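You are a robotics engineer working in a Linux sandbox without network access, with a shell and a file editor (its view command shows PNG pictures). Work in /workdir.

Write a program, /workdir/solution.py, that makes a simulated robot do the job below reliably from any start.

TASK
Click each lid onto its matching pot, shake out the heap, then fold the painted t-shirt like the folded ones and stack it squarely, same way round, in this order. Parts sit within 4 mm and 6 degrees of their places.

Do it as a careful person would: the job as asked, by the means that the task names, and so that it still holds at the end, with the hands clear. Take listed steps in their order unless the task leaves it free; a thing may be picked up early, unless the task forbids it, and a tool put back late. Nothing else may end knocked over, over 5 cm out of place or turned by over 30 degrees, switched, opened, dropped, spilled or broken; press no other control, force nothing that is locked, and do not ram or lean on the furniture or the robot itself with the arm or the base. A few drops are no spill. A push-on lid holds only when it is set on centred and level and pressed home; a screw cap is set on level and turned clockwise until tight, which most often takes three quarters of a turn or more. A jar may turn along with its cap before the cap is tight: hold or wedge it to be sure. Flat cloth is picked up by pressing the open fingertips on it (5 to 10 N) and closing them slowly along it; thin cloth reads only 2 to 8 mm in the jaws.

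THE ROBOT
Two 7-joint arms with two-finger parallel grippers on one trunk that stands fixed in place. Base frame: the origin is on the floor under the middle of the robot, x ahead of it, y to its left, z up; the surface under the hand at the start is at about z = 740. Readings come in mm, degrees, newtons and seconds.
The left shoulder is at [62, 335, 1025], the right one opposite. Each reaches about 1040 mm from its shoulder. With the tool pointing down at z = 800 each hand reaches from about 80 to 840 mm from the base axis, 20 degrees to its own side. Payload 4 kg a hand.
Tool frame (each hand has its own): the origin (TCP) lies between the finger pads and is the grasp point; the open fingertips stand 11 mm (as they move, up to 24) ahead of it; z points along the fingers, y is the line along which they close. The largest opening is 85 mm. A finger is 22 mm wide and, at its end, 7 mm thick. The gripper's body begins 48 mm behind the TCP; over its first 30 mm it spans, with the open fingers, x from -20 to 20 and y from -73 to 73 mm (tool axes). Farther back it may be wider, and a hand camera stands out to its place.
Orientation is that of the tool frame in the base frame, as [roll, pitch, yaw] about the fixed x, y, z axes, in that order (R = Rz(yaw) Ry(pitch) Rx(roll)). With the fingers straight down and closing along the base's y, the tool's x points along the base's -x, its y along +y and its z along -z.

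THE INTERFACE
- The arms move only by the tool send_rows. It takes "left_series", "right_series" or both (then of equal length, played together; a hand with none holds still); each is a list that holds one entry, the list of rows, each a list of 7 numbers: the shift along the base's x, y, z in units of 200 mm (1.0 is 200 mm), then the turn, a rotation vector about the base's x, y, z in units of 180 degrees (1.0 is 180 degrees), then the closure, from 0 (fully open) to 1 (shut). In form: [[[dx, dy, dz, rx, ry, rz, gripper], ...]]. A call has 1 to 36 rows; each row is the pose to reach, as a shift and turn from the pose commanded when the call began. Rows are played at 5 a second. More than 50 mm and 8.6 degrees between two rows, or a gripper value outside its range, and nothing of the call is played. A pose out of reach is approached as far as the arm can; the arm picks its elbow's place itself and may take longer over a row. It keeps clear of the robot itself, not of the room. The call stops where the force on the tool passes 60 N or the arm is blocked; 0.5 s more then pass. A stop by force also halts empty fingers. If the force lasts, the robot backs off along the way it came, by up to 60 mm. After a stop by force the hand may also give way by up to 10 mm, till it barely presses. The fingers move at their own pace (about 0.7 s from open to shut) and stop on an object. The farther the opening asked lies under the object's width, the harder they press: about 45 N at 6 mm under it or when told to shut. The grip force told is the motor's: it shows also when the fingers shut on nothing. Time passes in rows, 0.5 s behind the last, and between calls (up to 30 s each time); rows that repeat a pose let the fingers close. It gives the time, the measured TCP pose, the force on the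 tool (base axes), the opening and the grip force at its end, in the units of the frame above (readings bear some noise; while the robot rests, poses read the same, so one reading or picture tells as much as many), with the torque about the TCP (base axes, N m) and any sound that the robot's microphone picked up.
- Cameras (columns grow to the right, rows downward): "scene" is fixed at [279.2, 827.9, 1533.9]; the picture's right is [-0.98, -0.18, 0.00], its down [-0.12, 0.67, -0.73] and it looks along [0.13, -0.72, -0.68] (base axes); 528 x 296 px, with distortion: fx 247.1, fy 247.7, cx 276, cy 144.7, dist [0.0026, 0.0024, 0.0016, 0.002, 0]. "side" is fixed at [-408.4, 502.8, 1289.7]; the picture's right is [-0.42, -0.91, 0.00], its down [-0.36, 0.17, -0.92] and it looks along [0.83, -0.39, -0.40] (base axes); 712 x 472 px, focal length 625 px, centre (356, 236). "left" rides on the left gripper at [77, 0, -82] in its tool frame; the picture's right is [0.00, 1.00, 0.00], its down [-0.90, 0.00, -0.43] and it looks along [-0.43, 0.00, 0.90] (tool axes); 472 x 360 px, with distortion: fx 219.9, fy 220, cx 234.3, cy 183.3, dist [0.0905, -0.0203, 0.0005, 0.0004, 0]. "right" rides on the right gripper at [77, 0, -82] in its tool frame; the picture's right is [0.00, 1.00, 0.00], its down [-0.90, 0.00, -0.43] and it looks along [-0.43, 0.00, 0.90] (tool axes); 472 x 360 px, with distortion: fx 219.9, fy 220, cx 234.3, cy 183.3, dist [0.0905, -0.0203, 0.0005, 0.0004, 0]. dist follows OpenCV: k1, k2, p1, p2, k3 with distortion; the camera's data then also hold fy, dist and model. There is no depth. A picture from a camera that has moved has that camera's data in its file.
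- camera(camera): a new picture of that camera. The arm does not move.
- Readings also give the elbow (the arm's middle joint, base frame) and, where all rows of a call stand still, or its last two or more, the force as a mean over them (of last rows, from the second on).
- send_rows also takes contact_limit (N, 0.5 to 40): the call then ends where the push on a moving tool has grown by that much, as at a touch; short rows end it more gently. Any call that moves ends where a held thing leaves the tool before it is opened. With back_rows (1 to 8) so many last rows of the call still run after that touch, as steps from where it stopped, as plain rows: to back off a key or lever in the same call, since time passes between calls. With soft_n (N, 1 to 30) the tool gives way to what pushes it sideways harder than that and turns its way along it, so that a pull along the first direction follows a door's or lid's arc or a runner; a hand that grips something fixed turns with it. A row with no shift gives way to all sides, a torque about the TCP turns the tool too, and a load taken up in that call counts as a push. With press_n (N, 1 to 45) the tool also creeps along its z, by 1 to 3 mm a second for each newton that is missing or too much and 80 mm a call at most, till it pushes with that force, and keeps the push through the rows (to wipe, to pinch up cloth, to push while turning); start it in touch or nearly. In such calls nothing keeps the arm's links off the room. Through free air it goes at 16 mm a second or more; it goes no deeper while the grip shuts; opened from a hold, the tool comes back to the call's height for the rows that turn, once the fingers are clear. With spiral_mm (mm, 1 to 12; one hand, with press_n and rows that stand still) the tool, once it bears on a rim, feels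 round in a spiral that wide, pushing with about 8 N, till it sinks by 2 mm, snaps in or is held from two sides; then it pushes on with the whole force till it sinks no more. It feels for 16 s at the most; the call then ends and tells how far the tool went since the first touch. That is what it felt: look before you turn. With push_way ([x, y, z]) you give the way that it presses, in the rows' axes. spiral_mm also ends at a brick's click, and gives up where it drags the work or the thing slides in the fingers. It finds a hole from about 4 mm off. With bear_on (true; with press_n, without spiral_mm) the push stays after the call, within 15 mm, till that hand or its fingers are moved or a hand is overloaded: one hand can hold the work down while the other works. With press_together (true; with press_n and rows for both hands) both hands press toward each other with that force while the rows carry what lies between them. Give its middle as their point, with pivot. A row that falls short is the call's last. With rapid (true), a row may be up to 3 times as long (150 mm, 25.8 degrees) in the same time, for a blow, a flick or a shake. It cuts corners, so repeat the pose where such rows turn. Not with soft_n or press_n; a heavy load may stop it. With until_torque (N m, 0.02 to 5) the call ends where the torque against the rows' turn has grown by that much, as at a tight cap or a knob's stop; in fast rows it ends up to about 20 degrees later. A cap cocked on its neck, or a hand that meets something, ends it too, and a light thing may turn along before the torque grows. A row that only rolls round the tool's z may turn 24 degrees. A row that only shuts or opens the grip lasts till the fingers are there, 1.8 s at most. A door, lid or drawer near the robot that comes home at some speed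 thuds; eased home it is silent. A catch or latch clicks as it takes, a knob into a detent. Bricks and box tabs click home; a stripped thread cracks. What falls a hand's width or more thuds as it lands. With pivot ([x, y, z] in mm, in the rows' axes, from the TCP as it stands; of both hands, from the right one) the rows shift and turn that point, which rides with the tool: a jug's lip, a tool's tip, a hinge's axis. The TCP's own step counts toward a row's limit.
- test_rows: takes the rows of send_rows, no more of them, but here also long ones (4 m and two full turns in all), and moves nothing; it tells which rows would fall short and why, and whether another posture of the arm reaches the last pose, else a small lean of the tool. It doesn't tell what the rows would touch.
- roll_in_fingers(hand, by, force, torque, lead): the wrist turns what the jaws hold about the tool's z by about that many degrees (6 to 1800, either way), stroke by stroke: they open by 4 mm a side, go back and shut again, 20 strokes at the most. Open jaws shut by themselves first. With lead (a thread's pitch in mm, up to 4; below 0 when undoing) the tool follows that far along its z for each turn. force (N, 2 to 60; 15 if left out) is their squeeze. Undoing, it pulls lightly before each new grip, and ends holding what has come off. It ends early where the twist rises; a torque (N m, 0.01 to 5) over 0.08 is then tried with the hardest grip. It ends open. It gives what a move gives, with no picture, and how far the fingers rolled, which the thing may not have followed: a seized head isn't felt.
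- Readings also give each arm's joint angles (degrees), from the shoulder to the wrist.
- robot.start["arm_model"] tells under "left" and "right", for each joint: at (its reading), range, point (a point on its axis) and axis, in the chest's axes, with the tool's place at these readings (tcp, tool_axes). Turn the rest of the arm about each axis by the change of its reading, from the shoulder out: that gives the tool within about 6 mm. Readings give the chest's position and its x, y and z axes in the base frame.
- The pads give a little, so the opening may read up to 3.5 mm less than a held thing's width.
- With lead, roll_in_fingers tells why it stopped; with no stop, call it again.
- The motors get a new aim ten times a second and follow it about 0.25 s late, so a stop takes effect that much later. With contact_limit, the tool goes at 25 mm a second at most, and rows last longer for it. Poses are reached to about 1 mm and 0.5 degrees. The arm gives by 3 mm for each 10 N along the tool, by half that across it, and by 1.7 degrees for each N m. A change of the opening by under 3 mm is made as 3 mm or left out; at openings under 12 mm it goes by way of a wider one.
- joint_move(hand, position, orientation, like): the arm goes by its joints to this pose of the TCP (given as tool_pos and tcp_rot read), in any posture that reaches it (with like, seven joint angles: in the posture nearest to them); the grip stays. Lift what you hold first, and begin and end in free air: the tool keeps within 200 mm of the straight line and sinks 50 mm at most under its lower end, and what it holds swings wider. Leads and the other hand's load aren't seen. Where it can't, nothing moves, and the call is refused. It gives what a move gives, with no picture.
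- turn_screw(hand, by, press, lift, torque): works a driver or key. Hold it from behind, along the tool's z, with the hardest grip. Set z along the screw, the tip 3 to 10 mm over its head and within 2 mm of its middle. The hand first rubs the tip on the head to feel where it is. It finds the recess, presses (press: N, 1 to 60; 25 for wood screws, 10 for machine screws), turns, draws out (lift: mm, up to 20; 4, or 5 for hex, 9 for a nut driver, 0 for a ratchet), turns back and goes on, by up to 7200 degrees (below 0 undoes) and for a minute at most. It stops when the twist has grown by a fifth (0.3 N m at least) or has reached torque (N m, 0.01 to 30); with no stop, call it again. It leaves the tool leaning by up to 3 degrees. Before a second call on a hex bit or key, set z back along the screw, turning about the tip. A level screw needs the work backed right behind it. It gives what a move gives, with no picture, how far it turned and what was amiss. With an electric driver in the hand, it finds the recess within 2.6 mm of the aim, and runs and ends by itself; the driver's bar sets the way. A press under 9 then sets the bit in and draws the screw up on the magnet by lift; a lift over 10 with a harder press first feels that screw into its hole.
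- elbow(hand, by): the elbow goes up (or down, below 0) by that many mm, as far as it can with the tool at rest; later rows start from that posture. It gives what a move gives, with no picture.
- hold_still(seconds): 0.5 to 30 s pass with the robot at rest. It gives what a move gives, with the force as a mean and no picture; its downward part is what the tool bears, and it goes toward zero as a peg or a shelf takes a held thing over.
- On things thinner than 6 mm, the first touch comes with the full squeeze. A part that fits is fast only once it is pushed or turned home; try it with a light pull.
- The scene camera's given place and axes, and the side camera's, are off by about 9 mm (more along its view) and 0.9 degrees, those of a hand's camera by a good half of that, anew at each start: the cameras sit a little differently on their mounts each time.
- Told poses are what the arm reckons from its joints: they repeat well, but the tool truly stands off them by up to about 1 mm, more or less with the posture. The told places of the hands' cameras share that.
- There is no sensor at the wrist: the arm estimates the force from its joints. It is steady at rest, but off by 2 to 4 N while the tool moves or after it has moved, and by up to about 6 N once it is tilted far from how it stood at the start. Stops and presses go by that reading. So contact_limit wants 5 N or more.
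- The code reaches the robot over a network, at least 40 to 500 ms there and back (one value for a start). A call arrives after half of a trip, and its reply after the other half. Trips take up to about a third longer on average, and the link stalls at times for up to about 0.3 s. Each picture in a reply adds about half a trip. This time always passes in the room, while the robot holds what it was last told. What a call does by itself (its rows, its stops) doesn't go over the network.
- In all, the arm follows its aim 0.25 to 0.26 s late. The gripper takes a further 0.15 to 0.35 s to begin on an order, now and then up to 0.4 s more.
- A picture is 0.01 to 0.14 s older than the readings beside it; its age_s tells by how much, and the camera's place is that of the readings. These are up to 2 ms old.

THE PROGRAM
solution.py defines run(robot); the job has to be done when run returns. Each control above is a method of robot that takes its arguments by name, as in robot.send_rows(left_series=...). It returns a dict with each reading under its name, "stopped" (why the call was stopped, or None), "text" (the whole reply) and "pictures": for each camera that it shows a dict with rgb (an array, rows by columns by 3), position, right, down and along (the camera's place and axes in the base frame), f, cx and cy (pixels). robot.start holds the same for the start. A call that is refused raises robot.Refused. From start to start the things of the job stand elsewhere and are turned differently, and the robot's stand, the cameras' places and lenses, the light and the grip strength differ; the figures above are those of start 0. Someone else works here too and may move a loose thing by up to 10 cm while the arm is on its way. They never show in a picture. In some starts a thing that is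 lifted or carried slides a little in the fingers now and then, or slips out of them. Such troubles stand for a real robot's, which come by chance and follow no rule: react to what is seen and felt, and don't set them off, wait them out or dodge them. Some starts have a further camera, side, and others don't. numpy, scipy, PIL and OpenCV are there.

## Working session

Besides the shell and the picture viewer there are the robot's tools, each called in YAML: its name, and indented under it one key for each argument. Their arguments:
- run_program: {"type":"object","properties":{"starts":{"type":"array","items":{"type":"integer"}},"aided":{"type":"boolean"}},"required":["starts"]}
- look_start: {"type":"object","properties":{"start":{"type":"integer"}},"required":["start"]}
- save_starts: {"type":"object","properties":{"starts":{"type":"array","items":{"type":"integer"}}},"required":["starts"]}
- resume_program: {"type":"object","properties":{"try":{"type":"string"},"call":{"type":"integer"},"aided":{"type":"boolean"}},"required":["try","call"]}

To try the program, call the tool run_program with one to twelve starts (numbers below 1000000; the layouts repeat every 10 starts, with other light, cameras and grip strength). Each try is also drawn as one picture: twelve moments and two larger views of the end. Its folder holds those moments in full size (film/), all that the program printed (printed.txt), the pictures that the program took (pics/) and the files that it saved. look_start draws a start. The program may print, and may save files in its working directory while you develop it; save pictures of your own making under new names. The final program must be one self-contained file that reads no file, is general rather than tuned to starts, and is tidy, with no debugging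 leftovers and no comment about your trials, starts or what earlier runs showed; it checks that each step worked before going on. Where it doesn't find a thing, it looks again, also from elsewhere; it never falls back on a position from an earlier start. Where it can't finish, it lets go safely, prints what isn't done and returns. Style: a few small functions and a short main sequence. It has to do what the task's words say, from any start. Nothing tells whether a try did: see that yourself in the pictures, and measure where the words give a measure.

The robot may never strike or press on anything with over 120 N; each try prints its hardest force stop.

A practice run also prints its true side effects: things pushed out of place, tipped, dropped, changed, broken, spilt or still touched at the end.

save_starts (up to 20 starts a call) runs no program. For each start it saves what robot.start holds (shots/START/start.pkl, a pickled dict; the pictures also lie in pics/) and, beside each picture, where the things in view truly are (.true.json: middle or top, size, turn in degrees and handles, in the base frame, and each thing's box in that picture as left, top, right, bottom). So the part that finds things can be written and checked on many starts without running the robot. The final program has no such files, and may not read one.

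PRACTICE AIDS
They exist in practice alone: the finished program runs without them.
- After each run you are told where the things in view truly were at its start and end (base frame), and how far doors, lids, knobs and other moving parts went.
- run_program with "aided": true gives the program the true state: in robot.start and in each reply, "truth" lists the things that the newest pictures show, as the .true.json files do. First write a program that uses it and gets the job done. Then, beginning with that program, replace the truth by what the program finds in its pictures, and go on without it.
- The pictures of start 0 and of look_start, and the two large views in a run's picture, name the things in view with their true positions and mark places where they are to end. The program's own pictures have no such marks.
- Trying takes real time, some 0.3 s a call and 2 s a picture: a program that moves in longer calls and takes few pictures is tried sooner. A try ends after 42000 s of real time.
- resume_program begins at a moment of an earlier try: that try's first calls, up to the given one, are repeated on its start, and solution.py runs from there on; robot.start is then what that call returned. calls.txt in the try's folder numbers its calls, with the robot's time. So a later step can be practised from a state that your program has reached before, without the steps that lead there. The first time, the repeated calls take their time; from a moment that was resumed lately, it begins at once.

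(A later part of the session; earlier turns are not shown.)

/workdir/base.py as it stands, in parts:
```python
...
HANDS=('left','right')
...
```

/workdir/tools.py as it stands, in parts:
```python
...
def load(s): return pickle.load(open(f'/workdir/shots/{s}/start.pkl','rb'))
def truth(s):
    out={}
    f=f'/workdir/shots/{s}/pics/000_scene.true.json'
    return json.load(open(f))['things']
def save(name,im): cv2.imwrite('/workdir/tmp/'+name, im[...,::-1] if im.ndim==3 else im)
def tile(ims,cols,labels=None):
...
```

View /workdir/tmp/a.png

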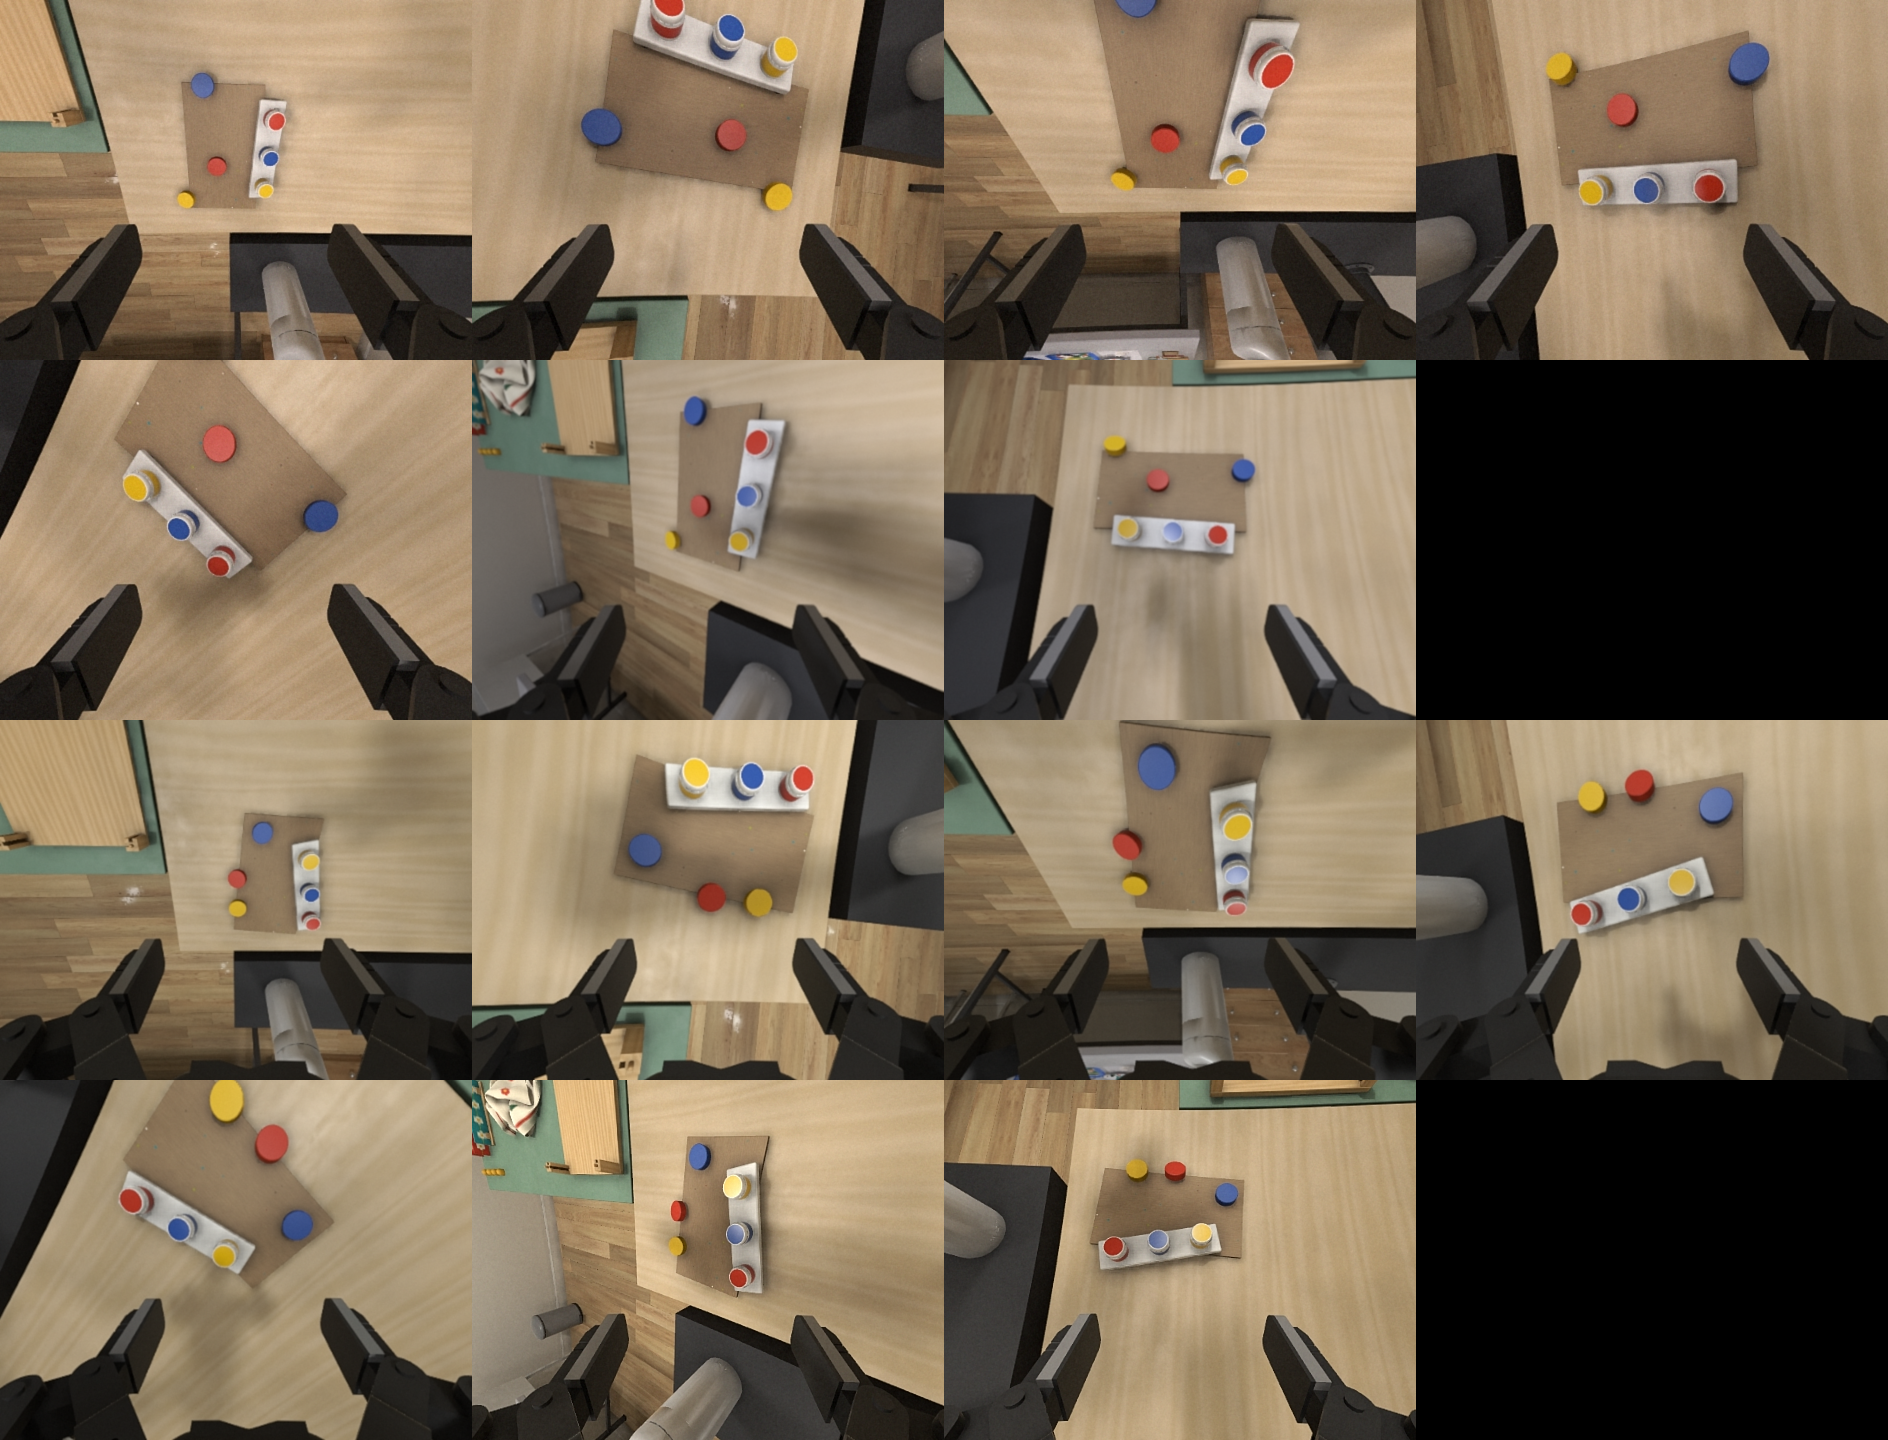

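```bash
cd /workdir; mkdir -p src; cat > src/a_head.py <<'E'
"""Cap the paint pots, shake out the t-shirt, fold it and stack it on the pile.

Lengths are in mm and angles in degrees, in the base frame. A hand's pose is the array
[x, y, z, yaw, lean_x, lean_y, gap]: the tool points down, is turned by yaw (at 0 its
camera is on the far side and it closes along y), then leans to point toward (lean_x, lean_y).
"""
import cv2
import numpy as np
from scipy import ndimage
from scipy.optimize import least_squares
from scipy.spatial.transform import Rotation

TABLE = 740.0
LEFT, RIGHT = HANDS = ("left", "right")
SHOULDER = {LEFT: np.array([62.0, 335.0, 1025.0]), RIGHT: np.array([62.0, -335.0, 1025.0])}
WRIST_BACK, WRIST_RANGE = 310.0, (262.0, 705.0)
CAMERA_IN_TOOL = np.array([77.0, 0.0, -82.0])
OPEN = 85.0


class Trouble(Exception):
    """A step did not work."""


# ---------------------------------------------------------------- geometry

def unit(v):
    return np.asarray(v, float) / max(np.linalg.norm(v), 1e-9)


def heading(degrees):
    return np.array([np.cos(np.radians(degrees)), np.sin(np.radians(degrees))])


def bearing(v):
    return np.degrees(np.arctan2(v[1], v[0]))


def turned(points, degrees):
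    c, s = heading(degrees)
    return np.asarray(points, float) @ np.array([[c, s], [-s, c]])


def nearest_turn(degrees, wanted, period=360):
    return wanted + (degrees - wanted + period / 2) % period - period / 2


def tilt(lean):
    return Rotation.from_rotvec([lean[1], -lean[0], 0], degrees=True)


def attitude(yaw, lean):
    return tilt(lean) * Rotation.from_euler("xz", [180, yaw], degrees=True)


def pose(place, yaw=0.0, lean=(0, 0), gap=OPEN):
    return np.array([*place, yaw, *lean, gap], float)


def but(old, by=(0, 0, 0), **changes):
    """A pose like `old`, shifted and with the named entries replaced."""
    entries = dict(x=0, y=1, z=2, xy=slice(0, 2), yaw=3, lean=slice(4, 6), gap=6)
    new = old.copy()
    for name, value in changes.items():
        new[entries[name]] = value
    new[:3] += by
    return new


def pointing(lean):
    return tilt(lean).apply([0, 0, -1.0])


def tip_ahead(gap):
    """How far the fingertips stand ahead of the TCP at this opening."""
    return np.sqrt(57 ** 2 - (gap / 2 - 5) ** 2) - 32.6


def reachable_lean(hand, place, lean=(0, 0)):
    """The lean nearest to the wanted one that keeps the wrist within easy reach."""
    lean, outward = np.array(lean, float), unit((place - SHOULDER[hand])[:2])
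    for _ in range(80):
        reach = np.linalg.norm(place - WRIST_BACK * pointing(lean) - SHOULDER[hand])
        if WRIST_RANGE[0] <= reach <= WRIST_RANGE[1]:
            break
        lean += outward * np.sign(reach - WRIST_RANGE[0])
    return lean


def view_of(hand, target, distance, yaw=0.0, lean=(0, 0)):
    """A pose that shows the target in the part of the picture that the fingers leave free."""
    for _ in range(3):
        turn = attitude(yaw, lean)
        place = target - turn.apply(distance * np.array([-0.18, 0, 0.983]) + CAMERA_IN_TOOL)
        lean = reachable_lean(hand, place, lean)
    return pose(place, yaw, lean)


E
cat > src/c_pics.py <<'E'
# ---------------------------------------------------------------- pictures

def remounted(picture, mount):
    """The picture with its camera shifted (mm) and turned (degrees) in its own axes."""
    axes = np.array([picture["right"], picture["down"], picture["along"]])
    right, down, along = Rotation.from_rotvec(mount[3:], degrees=True).as_matrix().T @ axes
    return dict(picture, position=picture["position"] + mount[:3] @ axes, right=right, down=down, along=along)


def project(picture, points):
    """The pixels of points in the base frame; far off the picture for what it cannot show."""
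    offset = points - picture["position"]
    depth = np.maximum(offset @ picture["along"], 1e-3)
    x, y = offset @ picture["right"] / depth, offset @ picture["down"] / depth
    k1, k2, p1, p2, _ = picture["dist"]
    r2 = x * x + y * y
    grow = 1 + k1 * r2 + k2 * r2 * r2
    u = picture["f"] * (x * grow + 2 * p1 * x * y + p2 * (r2 + 2 * x * x)) + picture["cx"]
    v = picture["fy"] * (y * grow + p1 * (r2 + 2 * y * y) + 2 * p2 * x * y) + picture["cy"]
    return np.where((r2 < 2.5)[..., None], np.stack([u, v], -1), -1e4)


def sample(image, pixels):
    """The image's values at these pixels, NaN outside it."""
    pixels = pixels.astype(np.float32)
    return cv2.remap(image, pixels[..., 0], pixels[..., 1], cv2.INTER_LINEAR, borderValue=[np.nan] * 3)


def without_fingers(picture, image):
    """The image with NaN where the camera's own gripper may stand in the way."""
    hidden = np.zeros(image.shape[:2], np.uint8)
    for side in (-1, 1):
        slide = (OPEN - picture["gap"]) / 2
        finger = np.array([[13, 39 - slide, tip_ahead(picture["gap"]) + 4], [-16, 39 - slide, tip_ahead(picture["gap"]) + 4],
                           [13, 56 - slide, tip_ahead(picture["gap"]) + 4], [-16, 39 - slide, -25], [16, 66 - slide, -15],
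                           [22, 80 - slide / 2, -35], [22, 80, -62], [22, 20, -62], [-16, 20, -50]]) * [1, side, 1]
        offset = finger - CAMERA_IN_TOOL
        depth = offset @ [-0.43, 0, 0.90]
        pixels = np.column_stack([offset[:, 1], offset @ [-0.90, 0, -0.43]]) / depth[:, None]
        pixels = pixels * picture["f"] * 1.04 + [picture["cx"], picture["cy"]]
        cv2.fillConvexPoly(hidden, cv2.convexHull(pixels.astype(np.int32)), 1)
    hidden[-12:] = 1
    image = image.astype(np.float32)
    image[cv2.dilate(hidden, np.ones((23, 23), np.uint8)) > 0] = np.nan
    return image


class Plan:
    """A top view of the table, with rows along x and columns along y."""
    STEP, ORIGIN = 2.0, np.array([140.0, -800.0])
    XY = np.dstack(np.mgrid[140:1200:2.0, -800:820:2.0])

    @classmethod
    def of(cls, picture, image, z):
        return sample(image, project(picture, np.dstack([cls.XY, np.full(cls.XY.shape[:2], z)])))

    @classmethod
    def place(cls, cells):
        return cls.ORIGIN + cls.STEP * np.asarray(cells, float)

    @classmethod
    def best(cls, values):
        return cls.place(np.unravel_index(np.argmax(values), values.shape))

    @classmethod
    def at(cls, values, places):
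        cells = (np.asarray(places) - cls.ORIGIN) / cls.STEP
        return ndimage.map_coordinates(values, np.moveaxis(cells, -1, 0), order=1, mode="nearest")


def mean_of_views(maps):
    """The mean over the views that show each cell, and the number of these views."""
    count = np.isfinite(maps).sum(0)
    return (np.nansum(maps, 0) / np.maximum(count, 1)).astype(np.float32), count


E
cat > src/d_discs.py <<'E'
# ---------------------------------------------------------------- finding lids and pots

PAINTS = {"red": (1.0, -1.0, 0.0, -0.09), "yellow": (0.0, 1.0, -1.0, -0.10), "blue": (-1.0, 0.0, 1.0, 0.08)}
LID_RADIUS, LID_HEIGHT, PAINT_RADIUS, PAINT_Z = 19.2, 12.0, 14.0, TABLE + 47
CIRCLE = heading(np.arange(0, 360, 10.0)).T


class Disc:
    """A lid (by its middle) or the paint in a pot's mouth; a tool along its axis has its lean."""

    def __init__(self, colour, is_lid, centre):
        self.colour, self.is_lid, self.centre, self.lean = colour, is_lid, np.array(centre, float), np.zeros(2)

    def rim(self, centre, lean, swell=0.0):
        radius, ends = (LID_RADIUS, (-LID_HEIGHT / 2, LID_HEIGHT / 2)) if self.is_lid else (PAINT_RADIUS, (0,))
        rings = [np.column_stack([(radius + swell) * CIRCLE, np.full(len(CIRCLE), z)]) for z in ends]
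        return centre + np.vstack(rings) @ tilt(lean).as_matrix().T


def paint_strength(picture, colour):
    """Near 1 on this colour of paint, near 0 or below on all else."""
    if colour not in picture:
        rgb = cv2.GaussianBlur(picture["rgb"].astype(np.float32), (0, 0), 0.6)
        share = rgb / (rgb.sum(2, keepdims=True) + 25)
        strength = {name: (share @ np.float32(w[:3]) + w[3]) / 0.25 for name, w in PAINTS.items()}
        if colour == "red":
            strength["red"] -= np.maximum(strength["yellow"], 0)
        picture[colour] = without_fingers(picture, strength[colour])
    return picture[colour]


def spot_disc(pictures, colour, is_lid, z, avoid=()):
    """Where the views agree on a round patch of this colour and size, or None."""
    inner, outer = ((8, 17), (24, 29)) if is_lid else ((0, 10), (16, 20))
    radius = Plan.STEP * np.hypot(*np.mgrid[-15:16, -15:16])
    rings = [((low <= radius) & (radius <= high)).astype(np.float32) for low, high in (inner, outer)]
    maps = [np.clip(Plan.of(p, paint_strength(p, colour), z), 0, 0.7) / 0.7 for p in pictures]
    strength, count = mean_of_views(maps)
    strength *= count >= min(2, len(pictures))
    score = cv2.filter2D(strength, -1, rings[0] / rings[0].sum() - rings[1] / rings[1].sum())
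    for place in avoid:
        score[np.linalg.norm(Plan.XY - place[:2], axis=2) < 30] = 0
    return Disc(colour, is_lid, [*Plan.best(score), z]) if score.max() > 0.4 else None


def disc_outline(picture, disc):
    """Pixels on the edge of the disc's patch, or None where this view doesn't show it whole."""
    strength, expected = paint_strength(picture, disc.colour), project(picture, disc.rim(disc.centre, disc.lean))
    middle, size = expected.mean(0), np.ptp(expected, axis=0).max() / 2
    steps = np.linspace(0, 1.9 * size, 60)
    for _ in range(3):
        rays = sample(strength, middle + CIRCLE[:, None] * steps[:, None])
        level = np.median(rays[:, :14])
        outside = ~(rays > 0.45 * level)
        if not level > 0.4 or outside[:, 0].any():
            return None
        last = np.argmax(outside, 1) - 1
        before, after = rays[np.arange(len(rays)), last], rays[np.arange(len(rays)), last + 1]
        if np.isnan(after).any():
            return None
        reach = (last + (before - 0.45 * level) / (before - after)) * steps[1]
        edge = (middle + CIRCLE * reach[:, None])[last >= 0]
        if len(edge) < 28:
            return None
        middle = (edge.min(0) + edge.max(0)) / 2
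    return edge if 0.8 < np.ptp(edge, axis=0).max() / 2 / size < 1.25 else None


def outline_error(picture, rim, edge):
    """How many pixels each edge point lies outside the picture of the rim."""
    return (edge @ CIRCLE.T - (project(picture, rim) @ CIRCLE.T).max(0)).max(1)


def fit_discs(pictures, loose, in_set, calibrate=False):
    """Fit the discs to their outlines; those in the set share one axis. Returns mount corrections."""
    discs = loose + in_set
    seen = [(p, i, edge) for p in pictures for i, d in enumerate(discs) if (edge := disc_outline(p, d)) is not None]
    if any(sum(i == k for _, i, _ in seen) < 2 for k in range(len(discs))):
        raise Trouble("a lid or a pot is not seen from two sides")
    groups = [min(i, len(loose)) for i in range(len(discs))]
    start = [np.ravel([d.centre for d in discs]), np.zeros(2 * max(groups) + 2), np.zeros(2), np.zeros(12 * calibrate)]
    cuts = np.cumsum([len(part) for part in start[:-1]])

    def unpack(x):
        centres, leans, swell, mounts = np.split(x, cuts)
        return centres.reshape(-1, 3), leans.reshape(-1, 2), swell, dict(zip(HANDS, mounts.reshape(-1, 6)))

    def errors(x):
        centres, leans, swell, mounts = unpack(x)
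        rims = [d.rim(c, leans[g], swell[int(d.is_lid)]) for d, c, g in zip(discs, centres, groups)]
        cameras = {id(p): remounted(p, mounts[p["hand"]]) if mounts else p for p in pictures}
        terms = [outline_error(cameras[id(p)], rims[i], edge) for p, i, edge in seen]
        pots = np.array([c for d, c in zip(discs, centres) if not d.is_lid]).reshape(-1, 3)
        terms.append(3 * np.diff(pots @ pointing(leans[-1])))
        terms += [mount * np.repeat([0.1, 1.0], 3) for mount in mounts.values()]
        return np.concatenate(terms + [swell, 0.02 * leans.ravel()])

    fit = least_squares(errors, np.concatenate(start), loss="soft_l1", f_scale=0.4, x_scale=1.0, ftol=1e-4, max_nfev=30)
    centres, leans, _, mounts = unpack(fit.x)
    for disc, centre, group in zip(discs, centres, groups):
        disc.centre, disc.lean = centre, leans[group]
    return mounts, np.percentile(np.abs(fit.fun), 85)


E
cat > t2.py <<'E'
import time,sys
from tools import *
exec(open('src/a_head.py').read()+open('src/c_pics.py').read()+open('src/d_discs.py').read())
ims=[]
for s in range(10):
    D=pickle.load(open(f'runs/007_start{s}/survey.pkl','rb')); T={t['name']:t for t in truth(s)}
    pics=[dict(d[1],hand=d[0],gap=85) for d in D]
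    t0=time.time()
    pots=[spot_disc(pics,c,False,PAINT_Z) for c in PAINTS]; lids=[spot_disc(pics,c,True,753,[p.centre for p in pots]) for c in PAINTS]
    t1=time.time()
    m,e=fit_discs(pics,lids,pots,True)
    pics=[remounted(p,m[p['hand']]) for p in pics]
    m2,e=fit_discs(pics,lids,pots,True)
    n=[sum(disc_outline(p,d) is not None for p in pics) for d in lids+pots]
    print(s,'t %.1f %.1f'%(t1-t0,time.time()-t1),'err %.2f'%e,n,*[np.round(m[h]+m2[h],1) for h in HANDS])
    print('   ',*[f"{np.round(l.centre-T[l.colour+' pot lid']['centre'],1)} {np.hypot(*l.lean):.0f}/{T[l.colour+' pot lid']['tilt']}" for l in lids],'set',np.round(pots[1].centre+pointing(pots[1].lean)*21.5-T['fabric paint set']['centre'],1),np.round(pots[1].lean,1),T['fabric paint set']['tilt'],np.round([np.linalg.norm(pots[i].centre-pots[2].centre) for i in (0,1)],1),np.round(pots[2].centre+pointing(pots[1].lean)*21.5-T['fabric paint set']['centre'],1))
    for p in (pics[3],pics[6]):
        im=p['rgb'].copy(); im[np.isnan(paint_strength(p,'red'))]//=2; im[np.isnan(paint_strength(p,'red')),2]+=80; ims.append(im)
save('a.png',tile(ims[:12],4))
E
python3 t2.py
```

```text
Traceback (most recent call last):
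  File "/workdir/t2.py", line 9, in <module>
    pots=[spot_disc(pics,c,False,PAINT_Z) for c in PAINTS]; lids=[spot_disc(pics,c,True,753,[p.centre for p in pots]) for c in PAINTS]
                                                                                             ^^^^^^^^
AttributeError: 'NoneType' object has no attribute 'centre'
```

View /workdir/tmp/a.png

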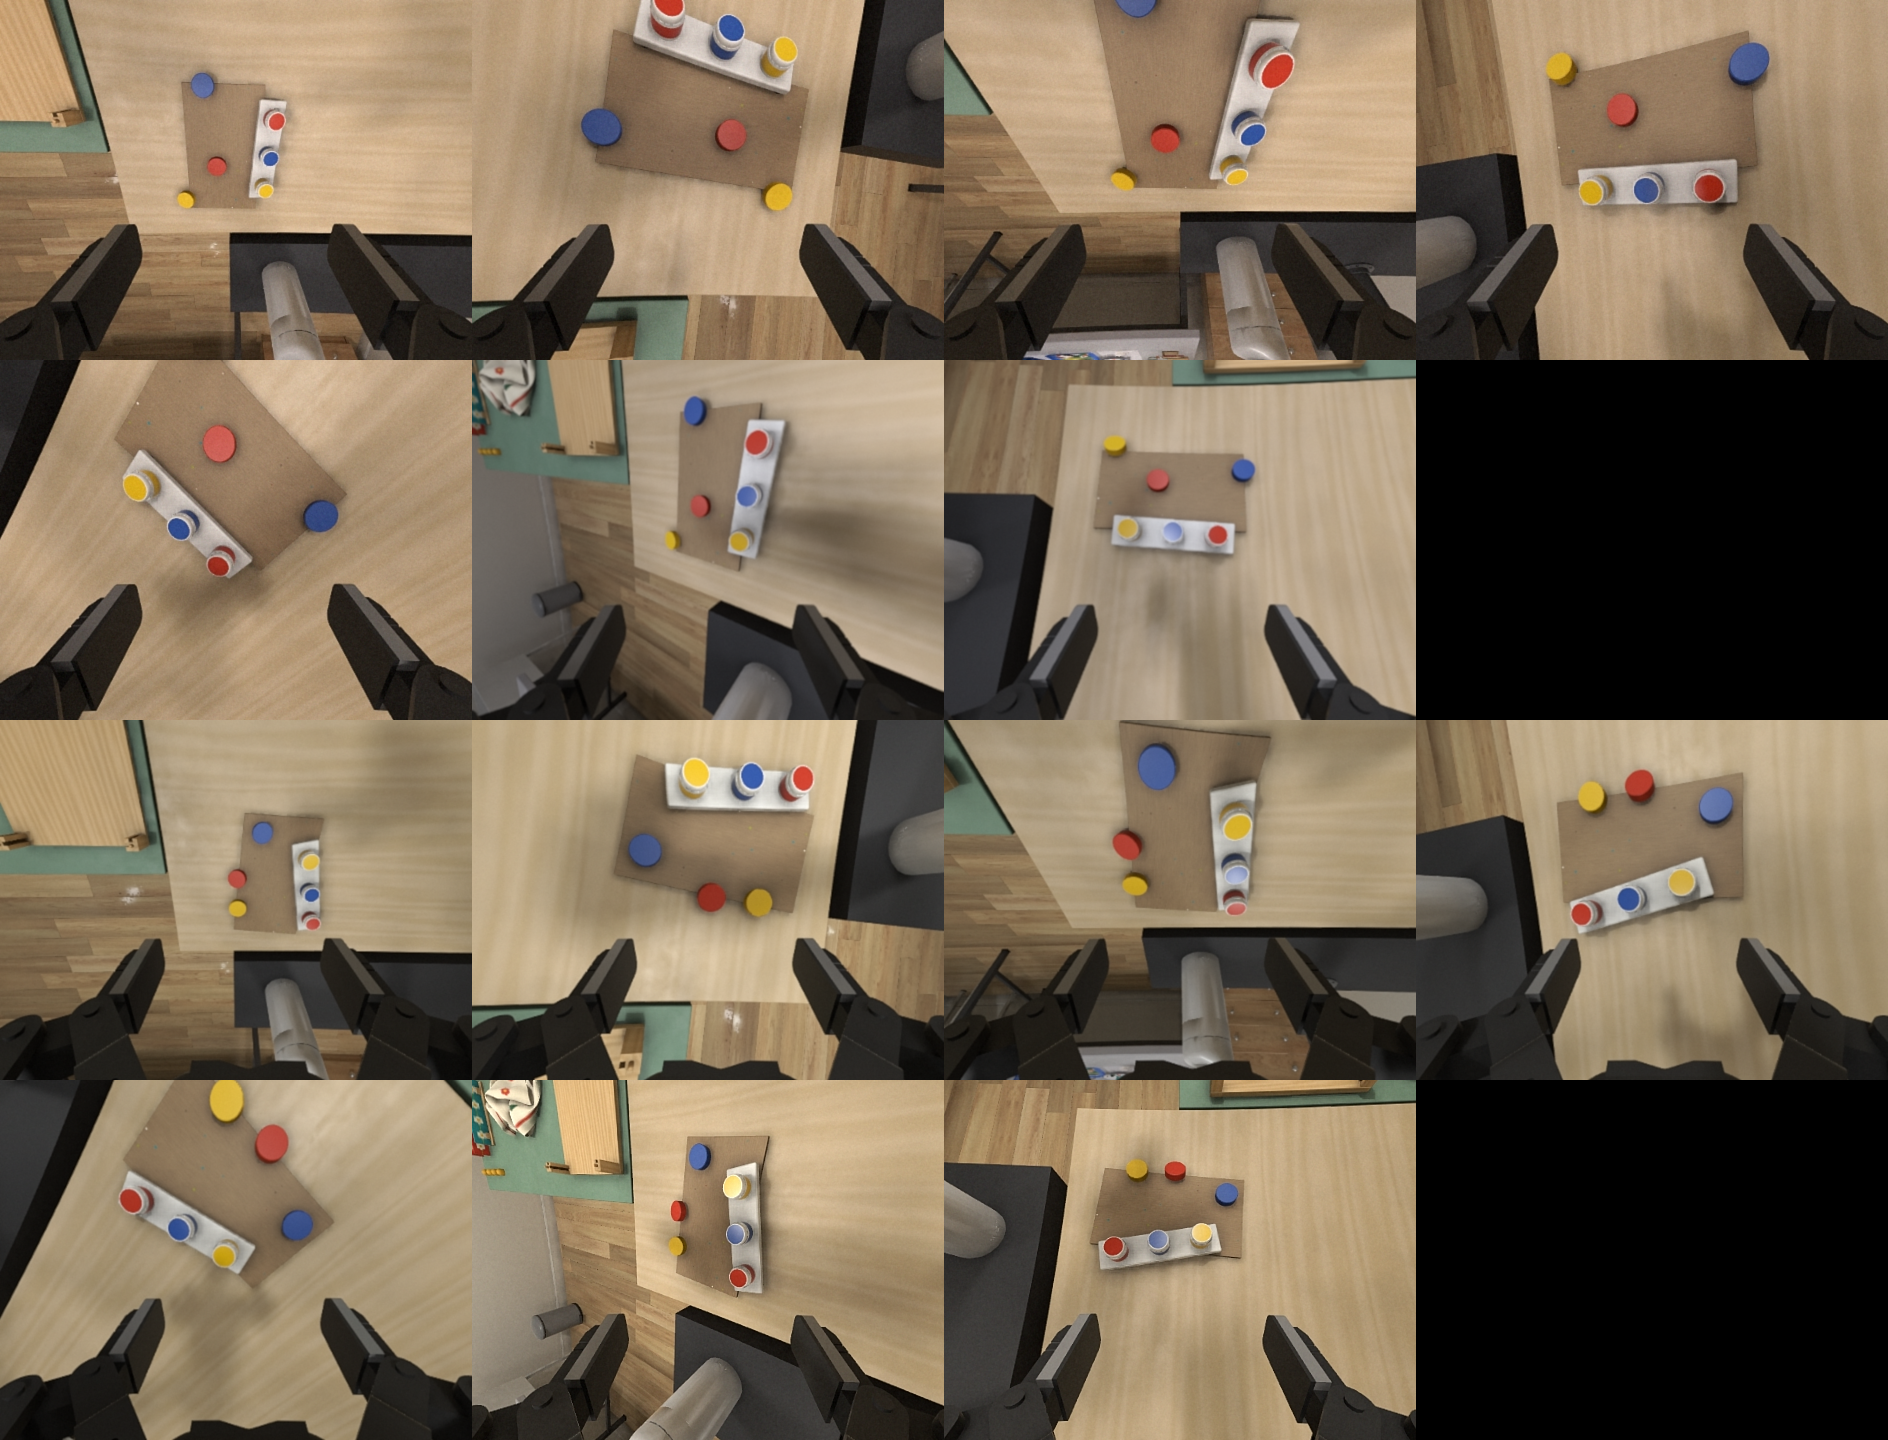

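```bash
cd /workdir; ls; ls src runs; cat src/a_head.py src/c_pics.py src/d_discs.py t2.py
```

```text
base.py
dry.py
e1.py
e2.py
fake.py
kin.py
pics
runs
shots
show.py
solution.py
src
start0
t1.py
t2.py
tmp
tools.py
runs:
002_start6
003_start0
004_start0
005_start2
005_start8
005_start9
006_start2
006_start8
006_start9
007_start0
007_start1
007_start2
007_start3
007_start4
007_start5
007_start6
007_start7
007_start8
007_start9

src:
a_head.py
c_pics.py
d_discs.py
"""Cap the paint pots, shake out the t-shirt, fold it and stack it on the pile.

Lengths are in mm and angles in degrees, in the base frame. A hand's pose is the array
[x, y, z, yaw, lean_x, lean_y, gap]: the tool points down, is turned by yaw (at 0 its
camera is on the far side and it closes along y), then leans to point toward (lean_x, lean_y).
"""
import cv2
import numpy as np
from scipy import ndimage
from scipy.optimize import least_squares
from scipy.spatial.transform import Rotation

TABLE = 740.0
LEFT, RIGHT = HANDS = ("left", "right")
SHOULDER = {LEFT: np.array([62.0, 335.0, 1025.0]), RIGHT: np.array([62.0, -335.0, 1025.0])}
WRIST_BACK, WRIST_RANGE = 310.0, (262.0, 705.0)
CAMERA_IN_TOOL = np.array([77.0, 0.0, -82.0])
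OPEN = 85.0


class Trouble(Exception):
    """A step did not work."""


# ---------------------------------------------------------------- geometry

def unit(v):
    return np.asarray(v, float) / max(np.linalg.norm(v), 1e-9)


def heading(degrees):
    return np.array([np.cos(np.radians(degrees)), np.sin(np.radians(degrees))])


def bearing(v):
    return np.degrees(np.arctan2(v[1], v[0]))


def turned(points, degrees):
    c, s = heading(degrees)
    return np.asarray(points, float) @ np.array([[c, s], [-s, c]])


def nearest_turn(degrees, wanted, period=360):
    return wanted + (degrees - wanted + period / 2) % period - period / 2


def tilt(lean):
    return Rotation.from_rotvec([lean[1], -lean[0], 0], degrees=True)


def attitude(yaw, lean):
    return tilt(lean) * Rotation.from_euler("xz", [180, yaw], degrees=True)


def pose(place, yaw=0.0, lean=(0, 0), gap=OPEN):
    return np.array([*place, yaw, *lean, gap], float)


def but(old, by=(0, 0, 0), **changes):
    """A pose like `old`, shifted and with the named entries replaced."""
    entries = dict(x=0, y=1, z=2, xy=slice(0, 2), yaw=3, lean=slice(4, 6), gap=6)
    new = old.copy()
    for name, value in changes.items():
        new[entries[name]] = value
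    new[:3] += by
    return new


def pointing(lean):
    return tilt(lean).apply([0, 0, -1.0])


def tip_ahead(gap):
    """How far the fingertips stand ahead of the TCP at this opening."""
    return np.sqrt(57 ** 2 - (gap / 2 - 5) ** 2) - 32.6


def reachable_lean(hand, place, lean=(0, 0)):
    """The lean nearest to the wanted one that keeps the wrist within easy reach."""
    lean, outward = np.array(lean, float), unit((place - SHOULDER[hand])[:2])
    for _ in range(80):
        reach = np.linalg.norm(place - WRIST_BACK * pointing(lean) - SHOULDER[hand])
        if WRIST_RANGE[0] <= reach <= WRIST_RANGE[1]:
            break
        lean += outward * np.sign(reach - WRIST_RANGE[0])
    return lean


def view_of(hand, target, distance, yaw=0.0, lean=(0, 0)):
    """A pose that shows the target in the part of the picture that the fingers leave free."""
    for _ in range(3):
        turn = attitude(yaw, lean)
        place = target - turn.apply(distance * np.array([-0.18, 0, 0.983]) + CAMERA_IN_TOOL)
        lean = reachable_lean(hand, place, lean)
    return pose(place, yaw, lean)


# ---------------------------------------------------------------- pictures

def remounted(picture, mount):
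    """The picture with its camera shifted (mm) and turned (degrees) in its own axes."""
    axes = np.array([picture["right"], picture["down"], picture["along"]])
    right, down, along = Rotation.from_rotvec(mount[3:], degrees=True).as_matrix().T @ axes
    return dict(picture, position=picture["position"] + mount[:3] @ axes, right=right, down=down, along=along)


def project(picture, points):
    """The pixels of points in the base frame; far off the picture for what it cannot show."""
    offset = points - picture["position"]
    depth = np.maximum(offset @ picture["along"], 1e-3)
    x, y = offset @ picture["right"] / depth, offset @ picture["down"] / depth
    k1, k2, p1, p2, _ = picture["dist"]
    r2 = x * x + y * y
    grow = 1 + k1 * r2 + k2 * r2 * r2
    u = picture["f"] * (x * grow + 2 * p1 * x * y + p2 * (r2 + 2 * x * x)) + picture["cx"]
    v = picture["fy"] * (y * grow + p1 * (r2 + 2 * y * y) + 2 * p2 * x * y) + picture["cy"]
    return np.where((r2 < 2.5)[..., None], np.stack([u, v], -1), -1e4)


def sample(image, pixels):
    """The image's values at these pixels, NaN outside it."""
    pixels = pixels.astype(np.float32)
    return cv2.remap(image, pixels[..., 0], pixels[..., 1], cv2.INTER_LINEAR, borderValue=[np.nan] * 3)


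def without_fingers(picture, image):
    """The image with NaN where the camera's own gripper may stand in the way."""
    hidden = np.zeros(image.shape[:2], np.uint8)
    for side in (-1, 1):
        slide = (OPEN - picture["gap"]) / 2
        finger = np.array([[13, 39 - slide, tip_ahead(picture["gap"]) + 4], [-16, 39 - slide, tip_ahead(picture["gap"]) + 4],
                           [13, 56 - slide, tip_ahead(picture["gap"]) + 4], [-16, 39 - slide, -25], [16, 66 - slide, -15],
                           [22, 80 - slide / 2, -35], [22, 80, -62], [22, 20, -62], [-16, 20, -50]]) * [1, side, 1]
        offset = finger - CAMERA_IN_TOOL
        depth = offset @ [-0.43, 0, 0.90]
        pixels = np.column_stack([offset[:, 1], offset @ [-0.90, 0, -0.43]]) / depth[:, None]
        pixels = pixels * picture["f"] * 1.04 + [picture["cx"], picture["cy"]]
        cv2.fillConvexPoly(hidden, cv2.convexHull(pixels.astype(np.int32)), 1)
    hidden[-12:] = 1
    image = image.astype(np.float32)
    image[cv2.dilate(hidden, np.ones((23, 23), np.uint8)) > 0] = np.nan
    return image


class Plan:
    """A top view of the table, with rows along x and columns along y."""
    STEP, ORIGIN = 2.0, np.array([140.0, -800.0])
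    XY = np.dstack(np.mgrid[140:1200:2.0, -800:820:2.0])

    @classmethod
    def of(cls, picture, image, z):
        return sample(image, project(picture, np.dstack([cls.XY, np.full(cls.XY.shape[:2], z)])))

    @classmethod
    def place(cls, cells):
        return cls.ORIGIN + cls.STEP * np.asarray(cells, float)

    @classmethod
    def best(cls, values):
        return cls.place(np.unravel_index(np.argmax(values), values.shape))

    @classmethod
    def at(cls, values, places):
        cells = (np.asarray(places) - cls.ORIGIN) / cls.STEP
        return ndimage.map_coordinates(values, np.moveaxis(cells, -1, 0), order=1, mode="nearest")


def mean_of_views(maps):
    """The mean over the views that show each cell, and the number of these views."""
    count = np.isfinite(maps).sum(0)
    return (np.nansum(maps, 0) / np.maximum(count, 1)).astype(np.float32), count


# ---------------------------------------------------------------- finding lids and pots

PAINTS = {"red": (1.0, -1.0, 0.0, -0.09), "yellow": (0.0, 1.0, -1.0, -0.10), "blue": (-1.0, 0.0, 1.0, 0.08)}
LID_RADIUS, LID_HEIGHT, PAINT_RADIUS, PAINT_Z = 19.2, 12.0, 14.0, TABLE + 47
CIRCLE = heading(np.arange(0, 360, 10.0)).T


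class Disc:
    """A lid (by its middle) or the paint in a pot's mouth; a tool along its axis has its lean."""

    def __init__(self, colour, is_lid, centre):
        self.colour, self.is_lid, self.centre, self.lean = colour, is_lid, np.array(centre, float), np.zeros(2)

    def rim(self, centre, lean, swell=0.0):
        radius, ends = (LID_RADIUS, (-LID_HEIGHT / 2, LID_HEIGHT / 2)) if self.is_lid else (PAINT_RADIUS, (0,))
        rings = [np.column_stack([(radius + swell) * CIRCLE, np.full(len(CIRCLE), z)]) for z in ends]
        return centre + np.vstack(rings) @ tilt(lean).as_matrix().T


def paint_strength(picture, colour):
    """Near 1 on this colour of paint, near 0 or below on all else."""
    if colour not in picture:
        rgb = cv2.GaussianBlur(picture["rgb"].astype(np.float32), (0, 0), 0.6)
        share = rgb / (rgb.sum(2, keepdims=True) + 25)
        strength = {name: (share @ np.float32(w[:3]) + w[3]) / 0.25 for name, w in PAINTS.items()}
        if colour == "red":
            strength["red"] -= np.maximum(strength["yellow"], 0)
        picture[colour] = without_fingers(picture, strength[colour])
    return picture[colour]


def spot_disc(pictures, colour, is_lid, z, avoid=()):
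    """Where the views agree on a round patch of this colour and size, or None."""
    inner, outer = ((8, 17), (24, 29)) if is_lid else ((0, 10), (16, 20))
    radius = Plan.STEP * np.hypot(*np.mgrid[-15:16, -15:16])
    rings = [((low <= radius) & (radius <= high)).astype(np.float32) for low, high in (inner, outer)]
    maps = [np.clip(Plan.of(p, paint_strength(p, colour), z), 0, 0.7) / 0.7 for p in pictures]
    strength, count = mean_of_views(maps)
    strength *= count >= min(2, len(pictures))
    score = cv2.filter2D(strength, -1, rings[0] / rings[0].sum() - rings[1] / rings[1].sum())
    for place in avoid:
        score[np.linalg.norm(Plan.XY - place[:2], axis=2) < 30] = 0
    return Disc(colour, is_lid, [*Plan.best(score), z]) if score.max() > 0.4 else None


def disc_outline(picture, disc):
    """Pixels on the edge of the disc's patch, or None where this view doesn't show it whole."""
    strength, expected = paint_strength(picture, disc.colour), project(picture, disc.rim(disc.centre, disc.lean))
    middle, size = expected.mean(0), np.ptp(expected, axis=0).max() / 2
    steps = np.linspace(0, 1.9 * size, 60)
    for _ in range(3):
        rays = sample(strength, middle + CIRCLE[:, None] * steps[:, None])
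        level = np.median(rays[:, :14])
        outside = ~(rays > 0.45 * level)
        if not level > 0.4 or outside[:, 0].any():
            return None
        last = np.argmax(outside, 1) - 1
        before, after = rays[np.arange(len(rays)), last], rays[np.arange(len(rays)), last + 1]
        if np.isnan(after).any():
            return None
        reach = (last + (before - 0.45 * level) / (before - after)) * steps[1]
        edge = (middle + CIRCLE * reach[:, None])[last >= 0]
        if len(edge) < 28:
            return None
        middle = (edge.min(0) + edge.max(0)) / 2
    return edge if 0.8 < np.ptp(edge, axis=0).max() / 2 / size < 1.25 else None


def outline_error(picture, rim, edge):
    """How many pixels each edge point lies outside the picture of the rim."""
    return (edge @ CIRCLE.T - (project(picture, rim) @ CIRCLE.T).max(0)).max(1)


def fit_discs(pictures, loose, in_set, calibrate=False):
    """Fit the discs to their outlines; those in the set share one axis. Returns mount corrections."""
    discs = loose + in_set
    seen = [(p, i, edge) for p in pictures for i, d in enumerate(discs) if (edge := disc_outline(p, d)) is not None]
    if any(sum(i == k for _, i, _ in seen) < 2 for k in range(len(discs))):
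        raise Trouble("a lid or a pot is not seen from two sides")
    groups = [min(i, len(loose)) for i in range(len(discs))]
    start = [np.ravel([d.centre for d in discs]), np.zeros(2 * max(groups) + 2), np.zeros(2), np.zeros(12 * calibrate)]
    cuts = np.cumsum([len(part) for part in start[:-1]])

    def unpack(x):
        centres, leans, swell, mounts = np.split(x, cuts)
        return centres.reshape(-1, 3), leans.reshape(-1, 2), swell, dict(zip(HANDS, mounts.reshape(-1, 6)))

    def errors(x):
        centres, leans, swell, mounts = unpack(x)
        rims = [d.rim(c, leans[g], swell[int(d.is_lid)]) for d, c, g in zip(discs, centres, groups)]
        cameras = {id(p): remounted(p, mounts[p["hand"]]) if mounts else p for p in pictures}
        terms = [outline_error(cameras[id(p)], rims[i], edge) for p, i, edge in seen]
        pots = np.array([c for d, c in zip(discs, centres) if not d.is_lid]).reshape(-1, 3)
        terms.append(3 * np.diff(pots @ pointing(leans[-1])))
        terms += [mount * np.repeat([0.1, 1.0], 3) for mount in mounts.values()]
        return np.concatenate(terms + [swell, 0.02 * leans.ravel()])

    fit = least_squares(errors, np.concatenate(start), loss="soft_l1", f_scale=0.4, x_scale=1.0, ftol=1e-4, max_nfev=30)
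    centres, leans, _, mounts = unpack(fit.x)
    for disc, centre, group in zip(discs, centres, groups):
        disc.centre, disc.lean = centre, leans[group]
    return mounts, np.percentile(np.abs(fit.fun), 85)


import time,sys
from tools import *
exec(open('src/a_head.py').read()+open('src/c_pics.py').read()+open('src/d_discs.py').read())
ims=[]
for s in range(10):
    D=pickle.load(open(f'runs/007_start{s}/survey.pkl','rb')); T={t['name']:t for t in truth(s)}
    pics=[dict(d[1],hand=d[0],gap=85) for d in D]
    t0=time.time()
    pots=[spot_disc(pics,c,False,PAINT_Z) for c in PAINTS]; lids=[spot_disc(pics,c,True,753,[p.centre for p in pots]) for c in PAINTS]
    t1=time.time()
    m,e=fit_discs(pics,lids,pots,True)
    pics=[remounted(p,m[p['hand']]) for p in pics]
    m2,e=fit_discs(pics,lids,pots,True)
    n=[sum(disc_outline(p,d) is not None for p in pics) for d in lids+pots]
    print(s,'t %.1f %.1f'%(t1-t0,time.time()-t1),'err %.2f'%e,n,*[np.round(m[h]+m2[h],1) for h in HANDS])
    print('   ',*[f"{np.round(l.centre-T[l.colour+' pot lid']['centre'],1)} {np.hypot(*l.lean):.0f}/{T[l.colour+' pot lid']['tilt']}" for l in lids],'set',np.round(pots[1].centre+pointing(pots[1].lean)*21.5-T['fabric paint set']['centre'],1),np.round(pots[1].lean,1),T['fabric paint set']['tilt'],np.round([np.linalg.norm(pots[i].centre-pots[2].centre) for i in (0,1)],1),np.round(pots[2].centre+pointing(pots[1].lean)*21.5-T['fabric paint set']['centre'],1))
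    for p in (pics[3],pics[6]):
        im=p['rgb'].copy(); im[np.isnan(paint_strength(p,'red'))]//=2; im[np.isnan(paint_strength(p,'red')),2]+=80; ims.append(im)
save('a.png',tile(ims[:12],4))
```

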